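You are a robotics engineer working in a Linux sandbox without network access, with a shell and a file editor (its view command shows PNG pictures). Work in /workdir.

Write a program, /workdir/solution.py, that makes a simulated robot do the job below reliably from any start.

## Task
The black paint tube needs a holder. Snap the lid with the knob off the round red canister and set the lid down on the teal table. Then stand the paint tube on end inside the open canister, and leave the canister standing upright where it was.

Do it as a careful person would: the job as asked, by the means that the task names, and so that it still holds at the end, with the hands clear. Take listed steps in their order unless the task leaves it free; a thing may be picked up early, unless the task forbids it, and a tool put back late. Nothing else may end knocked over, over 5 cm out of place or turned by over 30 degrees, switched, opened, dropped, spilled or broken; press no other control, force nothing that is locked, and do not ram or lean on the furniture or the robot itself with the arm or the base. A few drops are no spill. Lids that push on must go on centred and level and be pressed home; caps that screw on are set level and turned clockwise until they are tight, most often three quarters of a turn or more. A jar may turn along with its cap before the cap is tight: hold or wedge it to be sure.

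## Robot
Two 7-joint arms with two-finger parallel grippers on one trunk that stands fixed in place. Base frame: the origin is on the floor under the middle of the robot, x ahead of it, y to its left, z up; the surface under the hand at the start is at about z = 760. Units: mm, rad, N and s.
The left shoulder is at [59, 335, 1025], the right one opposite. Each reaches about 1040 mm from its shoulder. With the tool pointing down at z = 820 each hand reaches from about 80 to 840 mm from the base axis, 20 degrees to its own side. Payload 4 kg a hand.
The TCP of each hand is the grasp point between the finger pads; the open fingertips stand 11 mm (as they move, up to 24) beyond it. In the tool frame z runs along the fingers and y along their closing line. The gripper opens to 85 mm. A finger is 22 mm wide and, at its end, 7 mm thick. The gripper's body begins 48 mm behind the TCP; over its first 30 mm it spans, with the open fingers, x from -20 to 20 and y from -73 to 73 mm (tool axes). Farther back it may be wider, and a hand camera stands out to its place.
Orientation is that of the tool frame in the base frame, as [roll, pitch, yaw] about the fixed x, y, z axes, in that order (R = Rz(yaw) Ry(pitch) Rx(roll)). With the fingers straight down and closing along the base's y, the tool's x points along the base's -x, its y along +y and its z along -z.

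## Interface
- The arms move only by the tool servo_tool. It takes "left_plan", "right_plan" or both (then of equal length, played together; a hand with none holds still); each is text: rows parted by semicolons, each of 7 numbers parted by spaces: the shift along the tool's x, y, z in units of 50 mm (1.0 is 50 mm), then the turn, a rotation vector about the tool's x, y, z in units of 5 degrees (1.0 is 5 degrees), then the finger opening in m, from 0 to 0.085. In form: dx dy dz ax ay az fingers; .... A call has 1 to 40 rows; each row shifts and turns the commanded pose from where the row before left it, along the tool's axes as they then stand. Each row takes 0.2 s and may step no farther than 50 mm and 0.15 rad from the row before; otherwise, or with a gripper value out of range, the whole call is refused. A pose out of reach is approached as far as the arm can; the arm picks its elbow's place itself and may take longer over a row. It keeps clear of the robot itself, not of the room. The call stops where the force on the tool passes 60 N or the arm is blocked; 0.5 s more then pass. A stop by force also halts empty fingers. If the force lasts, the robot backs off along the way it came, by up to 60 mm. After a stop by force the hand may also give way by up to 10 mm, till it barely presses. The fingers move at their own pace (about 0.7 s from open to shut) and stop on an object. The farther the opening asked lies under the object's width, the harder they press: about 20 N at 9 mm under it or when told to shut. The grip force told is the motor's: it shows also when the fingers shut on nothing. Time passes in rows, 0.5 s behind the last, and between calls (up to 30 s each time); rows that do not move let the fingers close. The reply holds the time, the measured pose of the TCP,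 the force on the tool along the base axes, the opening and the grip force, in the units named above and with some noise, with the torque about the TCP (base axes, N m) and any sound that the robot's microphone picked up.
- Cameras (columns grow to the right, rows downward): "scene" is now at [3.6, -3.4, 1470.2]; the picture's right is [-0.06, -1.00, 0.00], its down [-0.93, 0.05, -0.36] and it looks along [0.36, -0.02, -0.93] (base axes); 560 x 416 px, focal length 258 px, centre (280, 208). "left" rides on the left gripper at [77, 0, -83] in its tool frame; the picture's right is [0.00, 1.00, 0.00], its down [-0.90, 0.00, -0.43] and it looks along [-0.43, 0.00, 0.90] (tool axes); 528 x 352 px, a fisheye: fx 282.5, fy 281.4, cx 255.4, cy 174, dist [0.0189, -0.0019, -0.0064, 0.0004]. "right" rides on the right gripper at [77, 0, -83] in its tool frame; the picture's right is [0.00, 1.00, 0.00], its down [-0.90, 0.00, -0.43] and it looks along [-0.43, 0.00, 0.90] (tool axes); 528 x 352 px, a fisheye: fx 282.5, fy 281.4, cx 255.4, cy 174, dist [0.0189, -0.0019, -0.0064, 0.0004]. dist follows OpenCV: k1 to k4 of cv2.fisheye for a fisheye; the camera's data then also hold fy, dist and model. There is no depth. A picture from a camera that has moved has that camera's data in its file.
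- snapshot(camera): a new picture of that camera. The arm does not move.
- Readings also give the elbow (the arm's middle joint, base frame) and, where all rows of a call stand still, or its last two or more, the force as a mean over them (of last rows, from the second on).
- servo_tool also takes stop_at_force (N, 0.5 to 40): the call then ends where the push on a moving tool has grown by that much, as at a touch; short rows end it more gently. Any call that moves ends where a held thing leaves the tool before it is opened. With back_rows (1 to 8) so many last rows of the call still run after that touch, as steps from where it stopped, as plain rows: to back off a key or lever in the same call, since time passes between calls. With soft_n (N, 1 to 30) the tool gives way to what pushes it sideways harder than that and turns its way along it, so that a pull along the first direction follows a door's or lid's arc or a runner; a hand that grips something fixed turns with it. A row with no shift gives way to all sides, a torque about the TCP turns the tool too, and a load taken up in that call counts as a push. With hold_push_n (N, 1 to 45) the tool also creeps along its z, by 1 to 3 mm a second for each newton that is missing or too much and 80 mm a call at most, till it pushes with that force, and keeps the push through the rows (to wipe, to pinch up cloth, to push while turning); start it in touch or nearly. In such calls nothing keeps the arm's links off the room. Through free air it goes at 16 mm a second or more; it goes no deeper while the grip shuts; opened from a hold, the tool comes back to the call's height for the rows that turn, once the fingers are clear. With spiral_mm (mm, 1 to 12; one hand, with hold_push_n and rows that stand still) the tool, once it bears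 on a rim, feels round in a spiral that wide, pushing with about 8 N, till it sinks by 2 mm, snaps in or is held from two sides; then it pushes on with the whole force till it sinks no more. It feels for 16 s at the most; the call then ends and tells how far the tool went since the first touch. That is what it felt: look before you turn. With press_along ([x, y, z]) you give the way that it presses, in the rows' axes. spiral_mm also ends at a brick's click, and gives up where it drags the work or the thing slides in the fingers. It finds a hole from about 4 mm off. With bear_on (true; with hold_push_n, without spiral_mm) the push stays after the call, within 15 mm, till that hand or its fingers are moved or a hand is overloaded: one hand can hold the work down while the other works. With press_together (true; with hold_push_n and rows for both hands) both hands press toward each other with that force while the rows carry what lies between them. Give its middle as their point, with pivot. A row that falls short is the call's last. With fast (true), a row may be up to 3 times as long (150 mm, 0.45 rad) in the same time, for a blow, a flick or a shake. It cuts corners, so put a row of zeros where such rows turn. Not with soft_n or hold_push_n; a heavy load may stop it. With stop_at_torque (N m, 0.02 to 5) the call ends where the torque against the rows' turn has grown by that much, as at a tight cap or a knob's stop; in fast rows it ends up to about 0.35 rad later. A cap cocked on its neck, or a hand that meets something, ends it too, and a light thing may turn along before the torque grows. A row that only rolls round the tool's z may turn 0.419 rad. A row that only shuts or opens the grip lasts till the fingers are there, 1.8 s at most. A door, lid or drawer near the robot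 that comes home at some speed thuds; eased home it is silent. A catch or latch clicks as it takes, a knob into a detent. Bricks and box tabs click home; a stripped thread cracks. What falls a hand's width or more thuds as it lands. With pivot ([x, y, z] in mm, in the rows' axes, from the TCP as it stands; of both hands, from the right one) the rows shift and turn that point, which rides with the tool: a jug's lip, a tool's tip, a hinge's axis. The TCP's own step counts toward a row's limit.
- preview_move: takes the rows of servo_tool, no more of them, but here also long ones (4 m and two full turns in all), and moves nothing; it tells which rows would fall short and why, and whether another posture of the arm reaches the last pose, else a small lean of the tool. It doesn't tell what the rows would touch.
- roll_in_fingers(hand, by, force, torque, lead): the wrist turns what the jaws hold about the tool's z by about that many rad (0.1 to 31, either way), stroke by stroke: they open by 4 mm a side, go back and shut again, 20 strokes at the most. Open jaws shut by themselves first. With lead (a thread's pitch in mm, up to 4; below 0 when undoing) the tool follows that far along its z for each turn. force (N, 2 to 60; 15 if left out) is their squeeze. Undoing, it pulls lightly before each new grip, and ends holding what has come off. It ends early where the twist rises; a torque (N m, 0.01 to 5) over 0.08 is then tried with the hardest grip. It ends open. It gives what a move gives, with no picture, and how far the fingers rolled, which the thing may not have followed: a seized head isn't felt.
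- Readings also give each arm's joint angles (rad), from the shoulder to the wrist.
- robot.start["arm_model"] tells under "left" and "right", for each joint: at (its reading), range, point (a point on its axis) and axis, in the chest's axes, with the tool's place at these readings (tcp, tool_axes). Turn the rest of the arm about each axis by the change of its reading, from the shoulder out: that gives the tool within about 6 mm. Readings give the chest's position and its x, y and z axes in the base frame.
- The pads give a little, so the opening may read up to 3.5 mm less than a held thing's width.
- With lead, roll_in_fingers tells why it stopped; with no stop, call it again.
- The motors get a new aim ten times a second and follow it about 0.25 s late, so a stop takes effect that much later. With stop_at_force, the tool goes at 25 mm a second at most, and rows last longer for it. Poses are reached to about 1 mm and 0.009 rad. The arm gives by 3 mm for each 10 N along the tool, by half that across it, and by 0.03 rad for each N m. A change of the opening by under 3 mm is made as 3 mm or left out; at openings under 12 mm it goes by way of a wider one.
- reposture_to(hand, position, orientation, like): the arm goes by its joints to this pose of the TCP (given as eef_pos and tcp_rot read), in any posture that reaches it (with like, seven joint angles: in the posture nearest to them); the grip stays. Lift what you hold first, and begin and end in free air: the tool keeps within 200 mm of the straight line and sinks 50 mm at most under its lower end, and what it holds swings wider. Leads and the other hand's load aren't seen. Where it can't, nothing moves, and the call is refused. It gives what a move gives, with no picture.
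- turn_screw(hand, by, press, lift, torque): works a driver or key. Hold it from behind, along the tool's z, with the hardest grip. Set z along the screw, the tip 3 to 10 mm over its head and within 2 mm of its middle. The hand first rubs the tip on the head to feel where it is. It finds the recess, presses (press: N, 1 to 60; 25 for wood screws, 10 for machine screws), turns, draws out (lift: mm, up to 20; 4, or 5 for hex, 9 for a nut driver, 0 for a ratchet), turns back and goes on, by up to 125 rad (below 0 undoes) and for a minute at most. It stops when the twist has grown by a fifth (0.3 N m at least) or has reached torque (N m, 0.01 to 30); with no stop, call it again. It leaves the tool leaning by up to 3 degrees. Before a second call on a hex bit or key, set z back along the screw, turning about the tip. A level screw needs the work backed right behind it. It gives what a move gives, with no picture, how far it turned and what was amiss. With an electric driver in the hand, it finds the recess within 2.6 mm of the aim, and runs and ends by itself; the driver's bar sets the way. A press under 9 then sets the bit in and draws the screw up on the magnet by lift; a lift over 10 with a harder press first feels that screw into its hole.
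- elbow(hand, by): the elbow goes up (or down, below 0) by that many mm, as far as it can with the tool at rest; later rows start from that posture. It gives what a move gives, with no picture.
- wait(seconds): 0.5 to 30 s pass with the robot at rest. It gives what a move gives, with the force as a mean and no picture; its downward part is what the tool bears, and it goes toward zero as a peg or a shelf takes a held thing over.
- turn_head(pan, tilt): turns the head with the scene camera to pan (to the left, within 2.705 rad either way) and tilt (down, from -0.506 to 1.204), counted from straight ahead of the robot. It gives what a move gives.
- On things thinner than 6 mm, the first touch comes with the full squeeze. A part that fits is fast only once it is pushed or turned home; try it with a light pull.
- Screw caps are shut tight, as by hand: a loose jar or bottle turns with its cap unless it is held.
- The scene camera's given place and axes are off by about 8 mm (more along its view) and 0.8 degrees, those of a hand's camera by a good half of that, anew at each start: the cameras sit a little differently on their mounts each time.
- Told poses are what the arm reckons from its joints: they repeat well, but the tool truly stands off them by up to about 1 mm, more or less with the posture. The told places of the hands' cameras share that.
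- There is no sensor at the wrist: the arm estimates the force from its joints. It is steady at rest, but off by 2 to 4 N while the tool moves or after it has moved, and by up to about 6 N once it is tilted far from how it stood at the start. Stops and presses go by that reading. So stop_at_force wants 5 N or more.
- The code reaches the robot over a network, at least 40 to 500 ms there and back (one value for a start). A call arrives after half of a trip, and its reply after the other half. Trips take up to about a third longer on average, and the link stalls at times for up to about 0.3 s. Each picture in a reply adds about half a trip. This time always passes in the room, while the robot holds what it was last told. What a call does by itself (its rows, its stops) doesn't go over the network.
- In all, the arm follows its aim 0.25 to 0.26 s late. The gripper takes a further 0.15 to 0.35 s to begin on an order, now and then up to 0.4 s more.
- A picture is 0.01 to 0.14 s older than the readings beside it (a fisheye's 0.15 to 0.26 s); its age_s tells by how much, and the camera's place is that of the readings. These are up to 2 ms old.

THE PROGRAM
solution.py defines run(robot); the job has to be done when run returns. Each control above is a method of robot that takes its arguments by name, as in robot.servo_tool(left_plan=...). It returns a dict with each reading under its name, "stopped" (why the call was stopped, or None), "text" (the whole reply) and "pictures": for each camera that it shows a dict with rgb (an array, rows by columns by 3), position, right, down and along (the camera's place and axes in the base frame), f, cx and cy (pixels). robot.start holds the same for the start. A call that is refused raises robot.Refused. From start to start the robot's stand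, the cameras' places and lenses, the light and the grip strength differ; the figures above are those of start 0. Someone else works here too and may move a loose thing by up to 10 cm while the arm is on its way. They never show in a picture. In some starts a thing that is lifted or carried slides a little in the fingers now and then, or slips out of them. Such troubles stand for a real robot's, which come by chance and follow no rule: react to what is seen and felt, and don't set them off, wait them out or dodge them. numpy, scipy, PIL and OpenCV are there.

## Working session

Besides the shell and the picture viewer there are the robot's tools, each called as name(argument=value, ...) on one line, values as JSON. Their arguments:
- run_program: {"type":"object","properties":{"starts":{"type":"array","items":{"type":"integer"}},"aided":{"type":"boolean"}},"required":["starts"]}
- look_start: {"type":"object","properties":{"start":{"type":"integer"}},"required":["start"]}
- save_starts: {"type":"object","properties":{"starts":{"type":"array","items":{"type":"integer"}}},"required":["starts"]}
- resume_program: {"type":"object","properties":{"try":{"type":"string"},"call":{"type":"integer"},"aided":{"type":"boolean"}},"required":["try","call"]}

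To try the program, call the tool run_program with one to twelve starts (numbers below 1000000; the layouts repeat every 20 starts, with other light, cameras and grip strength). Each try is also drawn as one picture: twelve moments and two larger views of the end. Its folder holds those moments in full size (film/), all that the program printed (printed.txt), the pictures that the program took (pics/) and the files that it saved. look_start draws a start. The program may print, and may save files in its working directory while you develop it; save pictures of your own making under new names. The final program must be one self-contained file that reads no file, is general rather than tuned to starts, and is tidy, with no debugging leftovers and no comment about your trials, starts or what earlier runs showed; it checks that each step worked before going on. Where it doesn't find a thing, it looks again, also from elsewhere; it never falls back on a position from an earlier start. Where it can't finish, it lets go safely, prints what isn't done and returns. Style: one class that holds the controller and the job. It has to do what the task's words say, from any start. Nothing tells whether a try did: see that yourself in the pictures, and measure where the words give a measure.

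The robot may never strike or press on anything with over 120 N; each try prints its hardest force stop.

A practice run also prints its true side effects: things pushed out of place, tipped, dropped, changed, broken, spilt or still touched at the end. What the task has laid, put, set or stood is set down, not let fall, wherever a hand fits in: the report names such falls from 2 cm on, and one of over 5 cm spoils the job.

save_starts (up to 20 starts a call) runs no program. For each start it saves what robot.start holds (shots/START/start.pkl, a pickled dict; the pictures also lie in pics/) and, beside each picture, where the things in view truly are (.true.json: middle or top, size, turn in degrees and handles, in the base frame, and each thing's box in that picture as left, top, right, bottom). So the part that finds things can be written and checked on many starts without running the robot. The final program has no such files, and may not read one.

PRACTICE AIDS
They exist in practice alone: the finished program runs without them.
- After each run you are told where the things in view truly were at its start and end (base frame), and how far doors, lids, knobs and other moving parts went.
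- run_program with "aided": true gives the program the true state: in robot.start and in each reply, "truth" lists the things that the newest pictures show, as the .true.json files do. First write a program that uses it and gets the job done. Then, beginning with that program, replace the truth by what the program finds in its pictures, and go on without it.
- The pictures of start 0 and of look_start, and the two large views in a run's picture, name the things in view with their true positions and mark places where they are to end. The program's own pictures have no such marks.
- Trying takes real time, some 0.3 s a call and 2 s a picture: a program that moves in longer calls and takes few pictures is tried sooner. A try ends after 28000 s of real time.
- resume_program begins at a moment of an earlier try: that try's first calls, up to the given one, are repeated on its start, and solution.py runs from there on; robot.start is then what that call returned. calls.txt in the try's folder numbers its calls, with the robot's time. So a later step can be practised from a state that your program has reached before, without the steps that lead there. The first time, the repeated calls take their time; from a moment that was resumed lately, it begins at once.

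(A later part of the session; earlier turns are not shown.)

View /workdir/v/a.png

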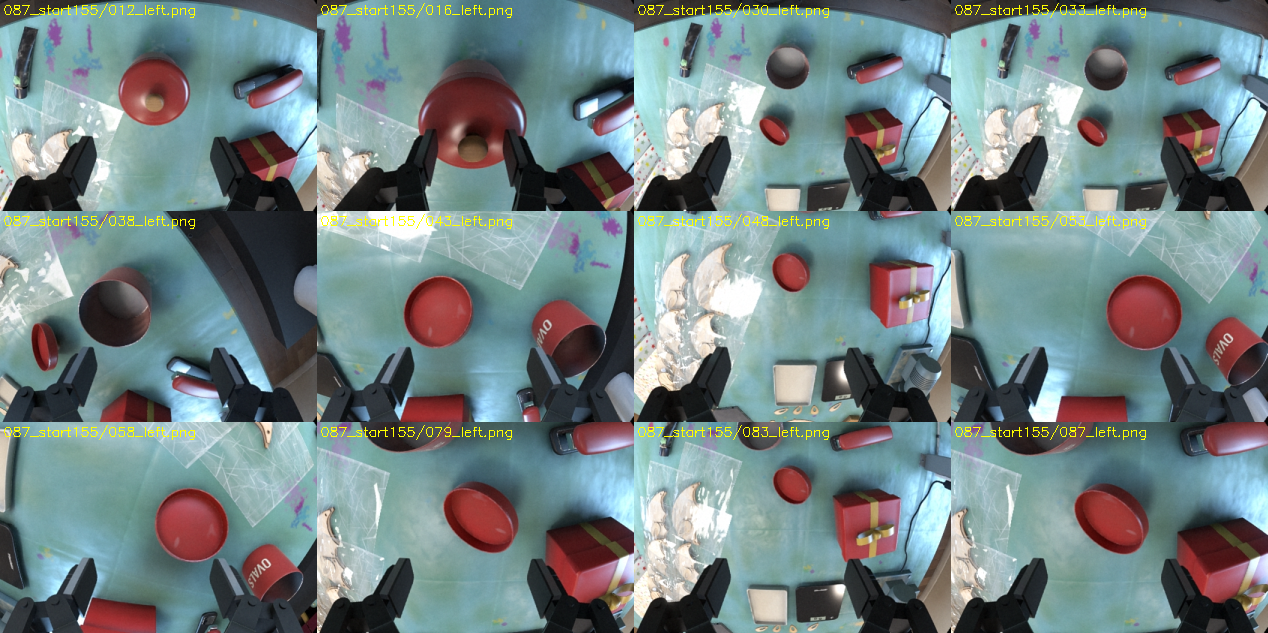

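View /workdir/runs/087_start155/film.png

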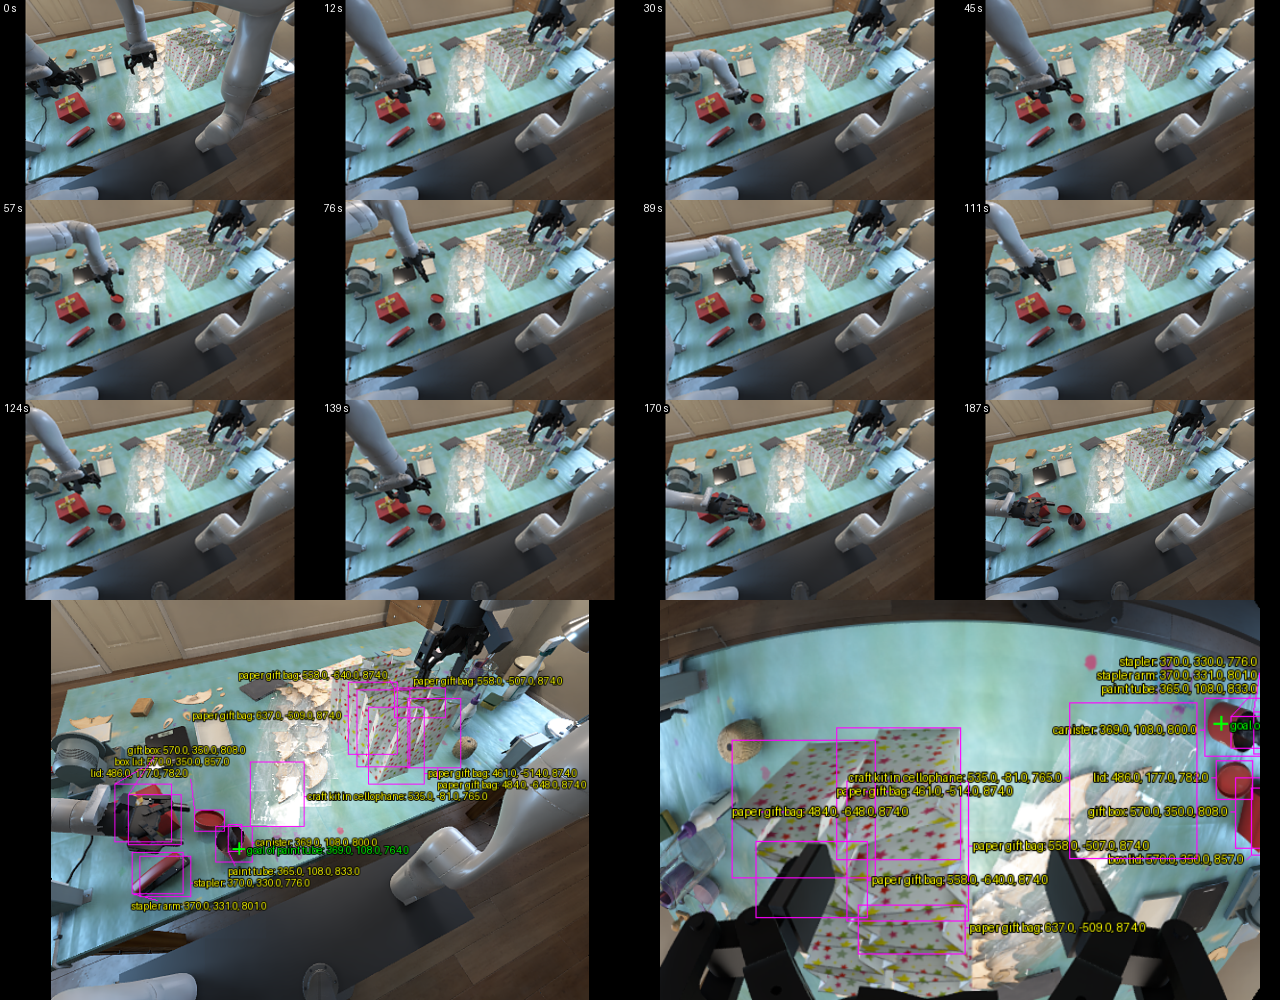

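run_program(starts=[158,159,160,161,162,163,164,165,166,167,168,169])

```text
start 158: the program ran to its end; ended at 81 s after 57 calls; force stops 0; side effects: none; picture: runs/088_start158/film.png
truly, at the start (base frame, mm): canister middle [320.0, 110.0, 800.0], turned 90.0 degrees; paint tube middle [279.0, -140.0, 775.0], turned 160.0 degrees; craft kit in cellophane middle [485.0, -81.0, 765.0], turned 66.0 degrees; lid middle [320.0, 110.0, 848.0], turned 90.0 degrees; box lid middle [520.0, 350.0, 857.0], turned 102.0 degrees; craft kit in cellophane middle [504.0, -208.0, 768.0], turned 68.0 degrees; stapler arm middle [320.0, 331.0, 801.0], turned to -0.0 degrees (shut 0.0, open 9.0); gift box middle [520.0, 350.0, 808.0], turned 102.0 degrees; craft kit in cellophane middle [641.0, -127.0, 771.0], turned 66.0 degrees; stapler middle [320.0, 330.0, 776.0], turned 110.0 degrees; craft kit in cellophane middle [627.0, -270.0, 773.0], turned 75.0 degrees; paper gift bag middle [508.0, -507.0, 874.0]; paper gift bag middle [411.0, -514.0, 874.0]
truly, at the end (base frame, mm): canister middle [319.0, 110.0, 800.0], turned 90.0 degrees; paint tube middle [316.0, 114.0, 833.0], turned -124.0 degrees; oval tin top [319.0, 110.0, 764.0], turned 90.0 degrees; stapler arm middle [320.0, 331.0, 801.0], turned to -0.0 degrees (shut 0.0, open 9.0); lid middle [493.0, 165.0, 782.0], turned 90.0 degrees; stapler middle [320.0, 330.0, 776.0], turned 110.0 degrees; box lid middle [520.0, 350.0, 857.0], turned 102.0 degrees; gift box middle [520.0, 350.0, 808.0], turned 102.0 degrees; paper gift bag middle [411.0, -514.0, 874.0]; paper gift bag middle [508.0, -507.0, 874.0]; paper gift bag middle [434.0, -648.0, 874.0]; paper gift bag middle [587.0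, -509.0, 874.0]; paper gift bag middle [508.0, -640.0, 874.0]; craft kit in cellophane middle [485.0, -81.0, 765.0], turned 66.0 degrees; disc sander plug middle [382.0, 600.0, 845.0], turned 90.0 degrees; paper gift bag middle [583.0, -643.0, 874.0]
truly, parts that move: stapler arm turns from 0 (shut) to 9 (open) degrees: -0 at the start, -0 to -0 on the way, -0 at the end
Done: the lid lies on the table and the paint tube stands in the canister.

start 159: the program ran to its end; ended at 99 s after 57 calls; force stops 0; side effects: none; picture: runs/088_start159/film.png
truly, at the start (base frame, mm): canister middle [320.0, 110.0, 800.0], turned 90.0 degrees; paint tube middle [279.0, -140.0, 775.0], turned 160.0 degrees; lid middle [320.0, 110.0, 848.0], turned 90.0 degrees; box lid middle [520.0, 350.0, 857.0], turned 102.0 degrees; craft kit in cellophane middle [485.0, -81.0, 765.0], turned 66.0 degrees; stapler arm middle [320.0, 331.0, 801.0], turned to -0.0 degrees (shut 0.0, open 9.0); gift box middle [520.0, 350.0, 808.0], turned 102.0 degrees; craft kit in cellophane middle [504.0, -208.0, 768.0], turned 68.0 degrees; stapler middle [320.0, 330.0, 776.0], turned 110.0 degrees; craft kit in cellophane middle [641.0, -127.0, 771.0], turned 66.0 degrees; craft kit in cellophane middle [627.0, -270.0, 773.0], turned 75.0 degrees
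truly, at the end (base frame, mm): canister middle [320.0, 109.0, 800.0], turned 90.0 degrees; paint tube middle [319.0, 112.0, 833.0], turned -121.0 degrees; oval tin top [320.0, 109.0, 764.0], turned 90.0 degrees; stapler arm middle [320.0, 331.0, 801.0], turned to -0.0 degrees (shut 0.0, open 9.0); lid middle [493.0, 163.0, 782.0], turned 90.0 degrees; stapler middle [320.0, 330.0, 776.0], turned 110.0 degrees; box lid middle [520.0, 350.0, 857.0], turned 102.0 degrees; gift box middle [520.0, 350.0, 808.0], turned 102.0 degrees; paper gift bag middle [411.0, -514.0, 874.0]; paper gift bag middle [508.0, -507.0, 874.0]; paper gift bag middle [434.0, -648.0, 874.0]; paper gift bag middle [587.0, -509.0, 874.0]; paper gift bag middle [508.0, -640.0, 874.0]; craft kit in cellophane middle [485.0, -81.0, 765.0], turned 66.0 degrees; disc sander plug middle [382.0, 600.0, 845.0], turned 90.0 degrees; paper gift bag middle [583.0, -643.0, 874.0]
truly, parts that move: stapler arm turns from 0 (shut) to 9 (open) degrees: -0 at the start, -0 to -0 on the way, -0 at the end
Done: the lid lies on the table and the paint tube stands in the canister.

start 160: the program ran to its end; ended at 97 s after 57 calls; force stops 0; side effects: none; picture: runs/088_start160/film.png
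truly, at the start (base frame, mm): canister middle [370.0, 60.0, 800.0], turned 90.0 degrees; paint tube middle [329.0, -190.0, 775.0], turned 160.0 degrees; oval tin top [370.0, 60.0, 764.0], turned 90.0 degrees; lid middle [370.0, 60.0, 848.0], turned 90.0 degrees; box lid middle [570.0, 300.0, 857.0], turned 102.0 degrees; stapler arm middle [369.0, 281.0, 801.0], turned to -0.0 degrees (shut 0.0, open 9.0); craft kit in cellophane middle [554.0, -258.0, 768.0], turned 68.0 degrees; craft kit in cellophane middle [535.0, -131.0, 765.0], turned 66.0 degrees; stapler middle [370.0, 280.0, 776.0], turned 110.0 degrees; gift box middle [570.0, 300.0, 808.0], turned 102.0 degrees; paper gift bag middle [558.0, -556.0, 874.0]; paper gift bag middle [462.0, -564.0, 874.0]; craft kit in cellophane middle [677.0, -320.0, 773.0], turned 75.0 degrees; craft kit in cellophane middle [691.0, -177.0, 771.0], turned 66.0 degrees; paper gift bag middle [637.0, -558.0, 874.0]; paper gift bag middle [707.0, -552.0, 874.0]
truly, at the end (base frame, mm): canister middle [370.0, 59.0, 800.0], turned 90.0 degrees; paint tube middle [371.0, 63.0, 833.0], turned -109.0 degrees; oval tin top [370.0, 59.0, 764.0], turned 90.0 degrees; stapler arm middle [369.0, 281.0, 801.0], turned to -0.0 degrees (shut 0.0, open 9.0); lid middle [544.0, 115.0, 782.0], turned 90.0 degrees; stapler middle [370.0, 280.0, 776.0], turned 110.0 degrees; box lid middle [570.0, 300.0, 857.0], turned 102.0 degrees; gift box middle [570.0, 300.0, 808.0], turned 102.0 degrees; paper gift bag middle [462.0, -564.0, 874.0]; paper gift bag middle [558.0, -556.0, 874.0]; craft kit in cellophane middle [535.0, -131.0, 765.0], turned 66.0 degrees; paper gift bag middle [484.0, -697.0, 874.0]; disc sander plug middle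 [432.0, 550.0, 845.0], turned 90.0 degrees; paper gift bag middle [637.0, -558.0, 874.0]; paper gift bag middle [558.0, -689.0, 874.0]
truly, parts that move: stapler arm turns from 0 (shut) to 9 (open) degrees: -0 at the start, -0 to -0 on the way, -0 at the end
Done: the lid lies on the table and the paint tube stands in the canister.

start 161: the program ran to its end; ended at 91 s after 59 calls; force stops 0; side effects: none; picture: runs/088_start161/film.png
truly, at the start (base frame, mm): canister middle [420.0, 110.0, 800.0], turned 90.0 degrees; paint tube middle [379.0, -140.0, 775.0], turned 160.0 degrees; box lid middle [620.0, 350.0, 857.0], turned 102.0 degrees; lid middle [420.0, 110.0, 848.0], turned 90.0 degrees; stapler arm middle [419.0, 331.0, 801.0], turned to -0.0 degrees (shut 0.0, open 9.0); gift box middle [620.0, 350.0, 808.0], turned 102.0 degrees; stapler middle [420.0, 330.0, 776.0], turned 110.0 degrees; craft kit in cellophane middle [585.0, -81.0, 765.0], turned 66.0 degrees; craft kit in cellophane middle [604.0, -208.0, 768.0], turned 68.0 degrees; disc sander plug middle [482.0, 600.0, 845.0], turned 90.0 degrees; paper gift bag middle [512.0, -514.0, 874.0]; paper gift bag middle [608.0, -506.0, 874.0]; disc sander cord middle [643.0, 572.0, 768.0]
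truly, at the end (base frame, mm): canister middle [419.0, 111.0, 800.0], turned 91.0 degrees; paint tube middle [416.0, 113.0, 833.0], turned -126.0 degrees; oval tin top [419.0, 111.0, 764.0], turned 91.0 degrees; stapler arm middle [419.0, 331.0, 801.0], turned to -0.0 degrees (shut 0.0, open 9.0); lid middle [594.0, 165.0, 782.0], turned 90.0 degrees; stapler middle [420.0, 330.0, 776.0], turned 110.0 degrees; box lid middle [620.0, 350.0, 857.0], turned 102.0 degrees; gift box middle [620.0, 350.0, 808.0], turned 102.0 degrees; paper gift bag middle [512.0, -514.0, 874.0]; craft kit in cellophane middle [585.0, -81.0, 765.0], turned 66.0 degrees; paper gift bag middle [608.0, -506.0, 874.0]; paper gift bag middle [534.0, -647.0, 874.0]; disc sander plug middle [482.0, 600.0, 845.0], turned 90.0 degrees; paper gift bag middle [608.0, -639.0, 874.0]
truly, parts that move: stapler arm turns from 0 (shut) to 9 (open) degrees: -0 at the start, -0 to -0 on the way, -0 at the end
Done: the lid lies on the table and the paint tube stands in the canister.

start 162: the program ran to its end; ended at 96 s after 57 calls; force stops 0; side effects: none; picture: runs/088_start162/film.png
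truly, at the start (base frame, mm): canister middle [370.0, 110.0, 800.0], turned 90.0 degrees; paint tube middle [329.0, -140.0, 775.0], turned 160.0 degrees; oval tin top [370.0, 110.0, 764.0], turned 90.0 degrees; box lid middle [570.0, 350.0, 857.0], turned 102.0 degrees; gift box middle [570.0, 350.0, 808.0], turned 102.0 degrees; stapler arm middle [369.0, 331.0, 801.0], turned to -0.0 degrees (shut 0.0, open 9.0); disc sander plug middle [432.0, 600.0, 845.0], turned 90.0 degrees; stapler middle [370.0, 330.0, 776.0], turned 110.0 degrees; disc sander cord middle [593.0, 572.0, 768.0]; lid middle [370.0, 110.0, 848.0], turned 90.0 degrees; craft kit in cellophane middle [535.0, -81.0, 765.0], turned 66.0 degrees; craft kit in cellophane middle [554.0, -208.0, 768.0], turned 68.0 degrees; paper gift bag middle [462.0, -514.0, 874.0]; paper gift bag middle [558.0, -506.0, 874.0]
truly, at the end (base frame, mm): canister middle [369.0, 110.0, 800.0], turned 90.0 degrees; paint tube middle [368.0, 109.0, 833.0], turned -112.0 degrees; oval tin top [369.0, 110.0, 764.0], turned 90.0 degrees; stapler arm middle [369.0, 331.0, 801.0], turned to -0.0 degrees (shut 0.0, open 9.0); lid middle [552.0, 152.0, 782.0], turned 90.0 degrees; stapler middle [370.0, 330.0, 776.0], turned 110.0 degrees; box lid middle [570.0, 350.0, 857.0], turned 102.0 degrees; gift box middle [570.0, 350.0, 808.0], turned 102.0 degrees; paper gift bag middle [462.0, -514.0, 874.0]; paper gift bag middle [558.0, -506.0, 874.0]; paper gift bag middle [484.0, -647.0, 874.0]; craft kit in cellophane middle [535.0, -81.0, 765.0], turned 66.0 degrees; paper gift bag middle [558.0, -639.0, 874.0]; paper gift bag middle [637.0, -508.0, 874.0]; disc sander plug middle [432.0, 600.0, 845.0], turned 90.0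 degrees
truly, parts that move: stapler arm turns from 0 (shut) to 9 (open) degrees: -0 at the start, -0 to -0 on the way, -0 at the end
Done: the lid lies on the table and the paint tube stands in the canister.

start 163: the program ran to its end; ended at 103 s after 57 calls; force stops 0; side effects: none; picture: runs/088_start163/film.png
truly, at the start (base frame, mm): canister middle [320.0, 110.0, 800.0], turned 90.0 degrees; paint tube middle [279.0, -140.0, 775.0], turned 160.0 degrees; box lid middle [520.0, 350.0, 857.0], turned 102.0 degrees; gift box middle [520.0, 350.0, 808.0], turned 102.0 degrees; lid middle [320.0, 110.0, 848.0], turned 90.0 degrees; stapler arm middle [319.0, 331.0, 801.0], turned to -0.0 degrees (shut 0.0, open 9.0); stapler middle [320.0, 330.0, 776.0], turned 110.0 degrees; craft kit in cellophane middle [485.0, -81.0, 765.0], turned 66.0 degrees; craft kit in cellophane middle [504.0, -208.0, 768.0], turned 68.0 degrees; disc sander plug middle [382.0, 600.0, 845.0], turned 90.0 degrees; disc sander cord middle [543.0, 572.0, 768.0]; craft kit in cellophane middle [641.0, -127.0, 771.0], turned 66.0 degrees
truly, at the end (base frame, mm): canister middle [320.0, 109.0, 800.0], turned 89.0 degrees; paint tube middle [318.0, 109.0, 833.0], turned -119.0 degrees; oval tin top [320.0, 109.0, 764.0], turned 89.0 degrees; stapler arm middle [319.0, 331.0, 801.0], turned to -0.0 degrees (shut 0.0, open 9.0); lid middle [492.0, 159.0, 782.0], turned 89.0 degrees; stapler middle [320.0, 330.0, 776.0], turned 110.0 degrees; box lid middle [520.0, 350.0, 857.0], turned 102.0 degrees; gift box middle [520.0, 350.0, 808.0], turned 102.0 degrees; paper gift bag middle [412.0, -514.0, 874.0]; paper gift bag middle [508.0, -506.0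, 874.0]; paper gift bag middle [434.0, -647.0, 874.0]; paper gift bag middle [587.0, -508.0, 874.0]; paper gift bag middle [508.0, -639.0, 874.0]; craft kit in cellophane middle [485.0, -81.0, 765.0], turned 66.0 degrees; disc sander plug middle [382.0, 600.0, 845.0], turned 90.0 degrees; paper gift bag middle [583.0, -643.0, 874.0]
truly, parts that move: stapler arm turns from 0 (shut) to 9 (open) degrees: -0 at the start, -0 to -0 on the way, -0 at the end
Done: the lid lies on the table and the paint tube stands in the canister.

start 164: the program ran to its end; ended at 85 s after 57 calls; force stops 0; side effects: none; picture: runs/088_start164/film.png
truly, at the start (base frame, mm): canister middle [370.0, 60.0, 800.0], turned 90.0 degrees; paint tube middle [329.0, -190.0, 775.0], turned 160.0 degrees; oval tin top [370.0, 60.0, 764.0], turned 90.0 degrees; lid middle [370.0, 60.0, 848.0], turned 90.0 degrees; box lid middle [570.0, 300.0, 857.0], turned 102.0 degrees; stapler arm middle [369.0, 281.0, 801.0], turned to -0.0 degrees (shut 0.0, open 9.0); craft kit in cellophane middle [554.0, -258.0, 768.0], turned 68.0 degrees; craft kit in cellophane middle [535.0, -131.0, 765.0], turned 66.0 degrees; stapler middle [370.0, 280.0, 776.0], turned 110.0 degrees; gift box middle [570.0, 300.0, 808.0], turned 102.0 degrees; craft kit in cellophane middle [691.0, -177.0, 771.0], turned 66.0 degrees; craft kit in cellophane middle [677.0, -320.0, 773.0], turned 75.0 degrees; paper gift bag middle [558.0, -556.0, 874.0]; paper gift bag middle [462.0, -564.0, 874.0]; paper gift bag middle [637.0, -558.0, 874.0]; disc sander plug middle [432.0, 550.0, 845.0], turned 90.0 degrees
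truly, at the end (base frame, mm): canister middle [370.0, 59.0, 800.0], turned 90.0 degrees; paint tube middle [367.0, 59.0, 833.0], turned -120.0 degrees; oval tin top [370.0, 59.0, 764.0], turned 90.0 degrees; stapler arm middle [369.0, 281.0, 801.0], turned to -0.0 degrees (shut 0.0, open 9.0); lid middle [545.0, 115.0, 782.0], turned 90.0 degrees; stapler middle [370.0, 280.0, 776.0], turned 110.0 degrees; box lid middle [570.0, 300.0, 857.0], turned 102.0 degrees; gift box middle [570.0, 300.0, 808.0], turned 102.0 degrees; paper gift bag middle [462.0, -564.0, 874.0]; paper gift bag middle [558.0, -556.0, 874.0]; craft kit in cellophane middle [535.0, -131.0, 765.0], turned 66.0 degrees; paper gift bag middle [484.0, -697.0, 874.0]; disc sander plug middle [432.0, 550.0, 845.0], turned 90.0 degrees; paper gift bag middle [637.0, -558.0, 874.0]; paper gift bag middle [558.0, -689.0, 874.0]
truly, parts that move: stapler arm turns from 0 (shut) to 9 (open) degrees: -0 at the start, -0 to -0 on the way, -0 at the end
Done: the lid lies on the table and the paint tube stands in the canister.

start 165: the program ran to its end; ended at 88 s after 57 calls; force stops 0; side effects: none; picture: runs/088_start165/film.png
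truly, at the start (base frame, mm): canister middle [420.0, 110.0, 800.0], turned 90.0 degrees; paint tube middle [379.0, -140.0, 775.0], turned 160.0 degrees; stapler arm middle [420.0, 331.0, 801.0], turned to -0.0 degrees (shut 0.0, open 9.0); box lid middle [620.0, 350.0, 857.0], turned 102.0 degrees; lid middle [420.0, 110.0, 848.0], turned 90.0 degrees; stapler middle [420.0, 330.0, 776.0], turned 110.0 degrees; gift box middle [620.0, 350.0, 808.0], turned 102.0 degrees; disc sander plug middle [482.0, 600.0, 845.0], turned 90.0 degrees; craft kit in cellophane middle [585.0, -81.0, 765.0], turned 66.0 degrees; craft kit in cellophane middle [604.0, -208.0, 768.0], turned 68.0 degrees; disc sander cord middle [643.0, 572.0, 768.0]
truly, at the end (base frame, mm): canister middle [420.0, 110.0, 800.0], turned 90.0 degrees; paint tube middle [417.0, 110.0, 833.0], turned -124.0 degrees; oval tin top [420.0, 110.0, 764.0], turned 90.0 degrees; stapler arm middle [420.0, 331.0, 801.0], turned to -0.0 degrees (shut 0.0, open 9.0); lid middle [592.0, 159.0, 782.0], turned 90.0 degrees; stapler middle [420.0, 330.0, 776.0], turned 110.0 degrees; box lid middle [620.0, 350.0, 857.0], turned 102.0 degrees; gift box middle [620.0, 350.0, 808.0], turned 102.0 degrees; paper gift bag middle [511.0, -514.0, 874.0]; craft kit in cellophane middle [585.0, -81.0, 765.0], turned 66.0 degrees; paper gift bag middle [608.0, -507.0, 874.0]; paper gift bag middle [534.0, -648.0, 874.0]; paper gift bag middle [608.0, -640.0, 874.0]
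truly, parts that move: stapler arm turns from 0 (shut) to 9 (open) degrees: -0 at the start, -0 to -0 on the way, -0 at the end
Done: the lid lies on the table and the paint tube stands in the canister.

start 166: the program ran to its end; ended at 84 s after 57 calls; force stops 0; side effects: none; picture: runs/088_start166/film.png
truly, at the start (base frame, mm): canister middle [370.0, 110.0, 800.0], turned 90.0 degrees; paint tube middle [329.0, -140.0, 775.0], turned 160.0 degrees; box lid middle [570.0, 350.0, 857.0], turned 102.0 degrees; lid middle [370.0, 110.0, 848.0], turned 90.0 degrees; gift box middle [570.0, 350.0, 808.0], turned 102.0 degrees; stapler arm middle [369.0, 331.0, 801.0], turned to -0.0 degrees (shut 0.0, open 9.0); craft kit in cellophane middle [535.0, -81.0, 765.0], turned 66.0 degrees; stapler middle [370.0, 330.0, 776.0], turned 110.0 degrees; craft kit in cellophane middle [554.0, -208.0, 768.0], turned 68.0 degrees; craft kit in cellophane middle [691.0, -127.0, 771.0], turned 66.0 degrees; paper gift bag middle [462.0, -514.0, 874.0]; disc sander plug middle [432.0, 600.0, 845.0], turned 90.0 degrees; paper gift bag middle [558.0, -506.0, 874.0]; craft kit in cellophane middle [677.0, -270.0, 773.0], turned 75.0 degrees
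truly, at the end (base frame, mm): canister middle [370.0, 110.0, 800.0], turned 90.0 degrees; paint tube middle [369.0, 112.0, 833.0], turned -121.0 degrees; oval tin top [370.0, 110.0, 764.0], turned 90.0 degrees; stapler arm middle [369.0, 331.0, 801.0], turned to -0.0 degrees (shut 0.0, open 9.0); lid middle [546.0, 163.0, 782.0], turned 90.0 degrees; stapler middle [370.0, 330.0, 776.0], turned 110.0 degrees; box lid middle [570.0, 350.0, 857.0], turned 102.0 degrees; gift box middle [570.0, 350.0, 808.0], turned 102.0 degrees; paper gift bag middle [462.0, -514.0, 874.0]; paper gift bag middle [558.0, -506.0, 874.0]; paper gift bag middle [484.0, -647.0, 874.0]; craft kit in cellophane middle [535.0, -81.0, 765.0], turned 66.0 degrees; paper gift bag middle [558.0, -639.0, 874.0]; paper gift bag middle [637.0, -508.0, 874.0]
truly, parts that move: stapler arm turns from 0 (shut) to 9 (open) degrees: -0 at the start, -0 to -0 on the way, -0 at the end
Done: the lid lies on the table and the paint tube stands in the canister.

start 167: the program ran to its end; ended at 103 s after 57 calls; force stops 0; side effects: none; picture: runs/088_start167/film.png
truly, at the start (base frame, mm): canister middle [320.0, 110.0, 800.0], turned 90.0 degrees; paint tube middle [279.0, -140.0, 775.0], turned 160.0 degrees; lid middle [320.0, 110.0, 848.0], turned 90.0 degrees; box lid middle [520.0, 350.0, 857.0], turned 102.0 degrees; craft kit in cellophane middle [485.0, -81.0, 765.0], turned 66.0 degrees; stapler arm middle [320.0, 331.0, 801.0], turned to -0.0 degrees (shut 0.0, open 9.0); craft kit in cellophane middle [504.0, -208.0, 768.0], turned 68.0 degrees; gift box middle [520.0, 350.0, 808.0], turned 102.0 degrees; stapler middle [320.0, 330.0, 776.0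], turned 110.0 degrees; craft kit in cellophane middle [641.0, -127.0, 771.0], turned 66.0 degrees; craft kit in cellophane middle [627.0, -270.0, 773.0], turned 75.0 degrees
truly, at the end (base frame, mm): canister middle [320.0, 109.0, 800.0], turned 90.0 degrees; paint tube middle [316.0, 114.0, 833.0], turned -121.0 degrees; oval tin top [320.0, 109.0, 764.0], turned 90.0 degrees; stapler arm middle [320.0, 331.0, 801.0], turned to -0.0 degrees (shut 0.0, open 9.0); lid middle [494.0, 163.0, 782.0], turned 90.0 degrees; stapler middle [320.0, 330.0, 776.0], turned 110.0 degrees; box lid middle [520.0, 350.0, 857.0], turned 102.0 degrees; gift box middle [520.0, 350.0, 808.0], turned 102.0 degrees; paper gift bag middle [411.0, -514.0, 874.0]; paper gift bag middle [508.0, -507.0, 874.0]; paper gift bag middle [434.0, -648.0, 874.0]; paper gift bag middle [587.0, -509.0, 874.0]; paper gift bag middle [508.0, -640.0, 874.0]; craft kit in cellophane middle [485.0, -81.0, 765.0], turned 66.0 degrees; disc sander plug middle [382.0, 600.0, 845.0], turned 90.0 degrees; paper gift bag middle [583.0, -643.0, 874.0]
truly, parts that move: stapler arm turns from 0 (shut) to 9 (open) degrees: -0 at the start, -0 to -0 on the way, -0 at the end
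Done: the lid lies on the table and the paint tube stands in the canister.

start 168: the program ran to its end; ended at 92 s after 57 calls; force stops 0; side effects: none; picture: runs/088_start168/film.png
truly, at the start (base frame, mm): canister middle [370.0, 60.0, 800.0], turned 90.0 degrees; paint tube middle [329.0, -190.0, 775.0], turned 160.0 degrees; lid middle [370.0, 60.0, 848.0], turned 90.0 degrees; craft kit in cellophane middle [535.0, -131.0, 765.0], turned 66.0 degrees; craft kit in cellophane middle [554.0, -258.0, 768.0], turned 68.0 degrees; box lid middle [570.0, 300.0, 857.0], turned 102.0 degrees; stapler arm middle [369.0, 281.0, 801.0], turned to -0.0 degrees (shut 0.0, open 9.0); craft kit in cellophane middle [691.0, -177.0, 771.0], turned 66.0 degrees; stapler middle [370.0, 280.0, 776.0], turned 110.0 degrees; gift box middle [570.0, 300.0, 808.0], turned 102.0 degrees; craft kit in cellophane middle [677.0, -320.0, 773.0], turned 75.0 degrees; paper gift bag middle [558.0, -556.0, 874.0]; paper gift bag middle [462.0, -564.0, 874.0]; paper gift bag middle [637.0, -558.0, 874.0]; paper gift bag middle [707.0, -552.0, 874.0]
truly, at the end (base frame, mm): canister middle [370.0, 59.0, 800.0], turned 90.0 degrees; paint tube middle [369.0, 60.0, 833.0], turned -120.0 degrees; oval tin top [370.0, 59.0, 764.0], turned 90.0 degrees; stapler arm middle [369.0, 281.0, 801.0], turned to -0.0 degrees (shut 0.0, open 9.0); lid middle [545.0, 112.0, 782.0], turned 90.0 degrees; stapler middle [370.0, 280.0, 776.0], turned 110.0 degrees; box lid middle [570.0, 300.0, 857.0], turned 102.0 degrees; gift box middle [570.0, 300.0, 808.0], turned 102.0 degrees; paper gift bag middle [462.0, -564.0, 874.0]; paper gift bag middle [558.0, -556.0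, 874.0]; craft kit in cellophane middle [535.0, -131.0, 765.0], turned 66.0 degrees; paper gift bag middle [484.0, -697.0, 874.0]; disc sander plug middle [432.0, 550.0, 845.0], turned 90.0 degrees; paper gift bag middle [637.0, -558.0, 874.0]; paper gift bag middle [558.0, -689.0, 874.0]
truly, parts that move: stapler arm turns from 0 (shut) to 9 (open) degrees: -0 at the start, -0 to -0 on the way, -0 at the end
Done: the lid lies on the table and the paint tube stands in the canister.

start 169: the program ran to its end; ended at 90 s after 57 calls; force stops 0; side effects: none; picture: runs/088_start169/film.png
truly, at the start (base frame, mm): canister middle [420.0, 110.0, 800.0], turned 90.0 degrees; paint tube middle [379.0, -140.0, 775.0], turned 160.0 degrees; box lid middle [620.0, 350.0, 857.0], turned 102.0 degrees; stapler arm middle [420.0, 331.0, 801.0], turned to -0.0 degrees (shut 0.0, open 9.0); lid middle [420.0, 110.0, 848.0], turned 90.0 degrees; stapler middle [420.0, 330.0, 776.0], turned 110.0 degrees; gift box middle [620.0, 350.0, 808.0], turned 102.0 degrees; craft kit in cellophane middle [585.0, -81.0, 765.0], turned 66.0 degrees; craft kit in cellophane middle [604.0, -208.0, 768.0], turned 68.0 degrees; disc sander plug middle [482.0, 600.0, 845.0], turned 90.0 degrees; paper gift bag middle [511.0, -514.0, 874.0]
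truly, at the end (base frame, mm): canister middle [420.0, 110.0, 800.0], turned 90.0 degrees; paint tube middle [418.0, 114.0, 833.0], turned -117.0 degrees; oval tin top [420.0, 110.0, 764.0], turned 90.0 degrees; stapler arm middle [420.0, 331.0, 801.0], turned to -0.0 degrees (shut 0.0, open 9.0); lid middle [590.0, 160.0, 782.0], turned 90.0 degrees; stapler middle [420.0, 330.0, 776.0], turned 110.0 degrees; box lid middle [620.0, 350.0, 857.0], turned 102.0 degrees; gift box middle [620.0, 350.0, 808.0], turned 102.0 degrees; paper gift bag middle [511.0, -514.0, 874.0]; craft kit in cellophane middle [585.0, -81.0, 765.0], turned 66.0 degrees; paper gift bag middle [608.0, -507.0, 874.0]; paper gift bag middle [534.0, -648.0, 874.0]; paper gift bag middle [608.0, -640.0, 874.0]
truly, parts that move: stapler arm turns from 0 (shut) to 9 (open) degrees: -0 at the start, -0 to -0 on the way, -0 at the end
Done: the lid lies on the table and the paint tube stands in the canister.
```

```bash
cd /workdir; cmp solution.py dev/job_v7.py && echo same; grep -nE "open\(|truth|imwrite|pickle|^class |^def " solution.py; grep -l Setback runs/08[678]_*/printed.txt
```

```text
same
15:class Job:
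969:def run(robot):
runs/086_start139/printed.txt
runs/087_start155/printed.txt
```

View /workdir/runs/088_start169/film.png

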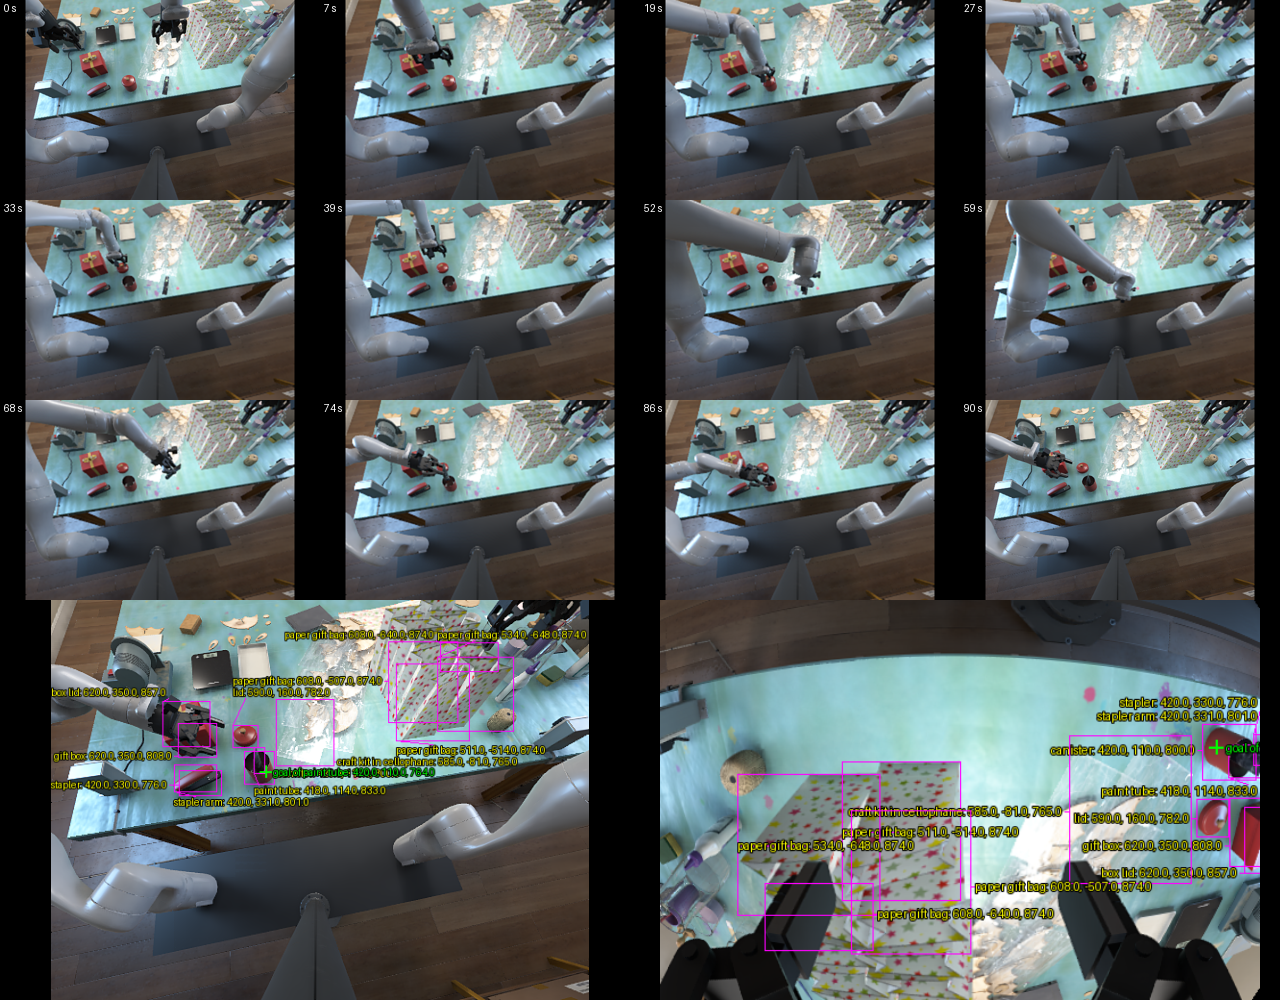

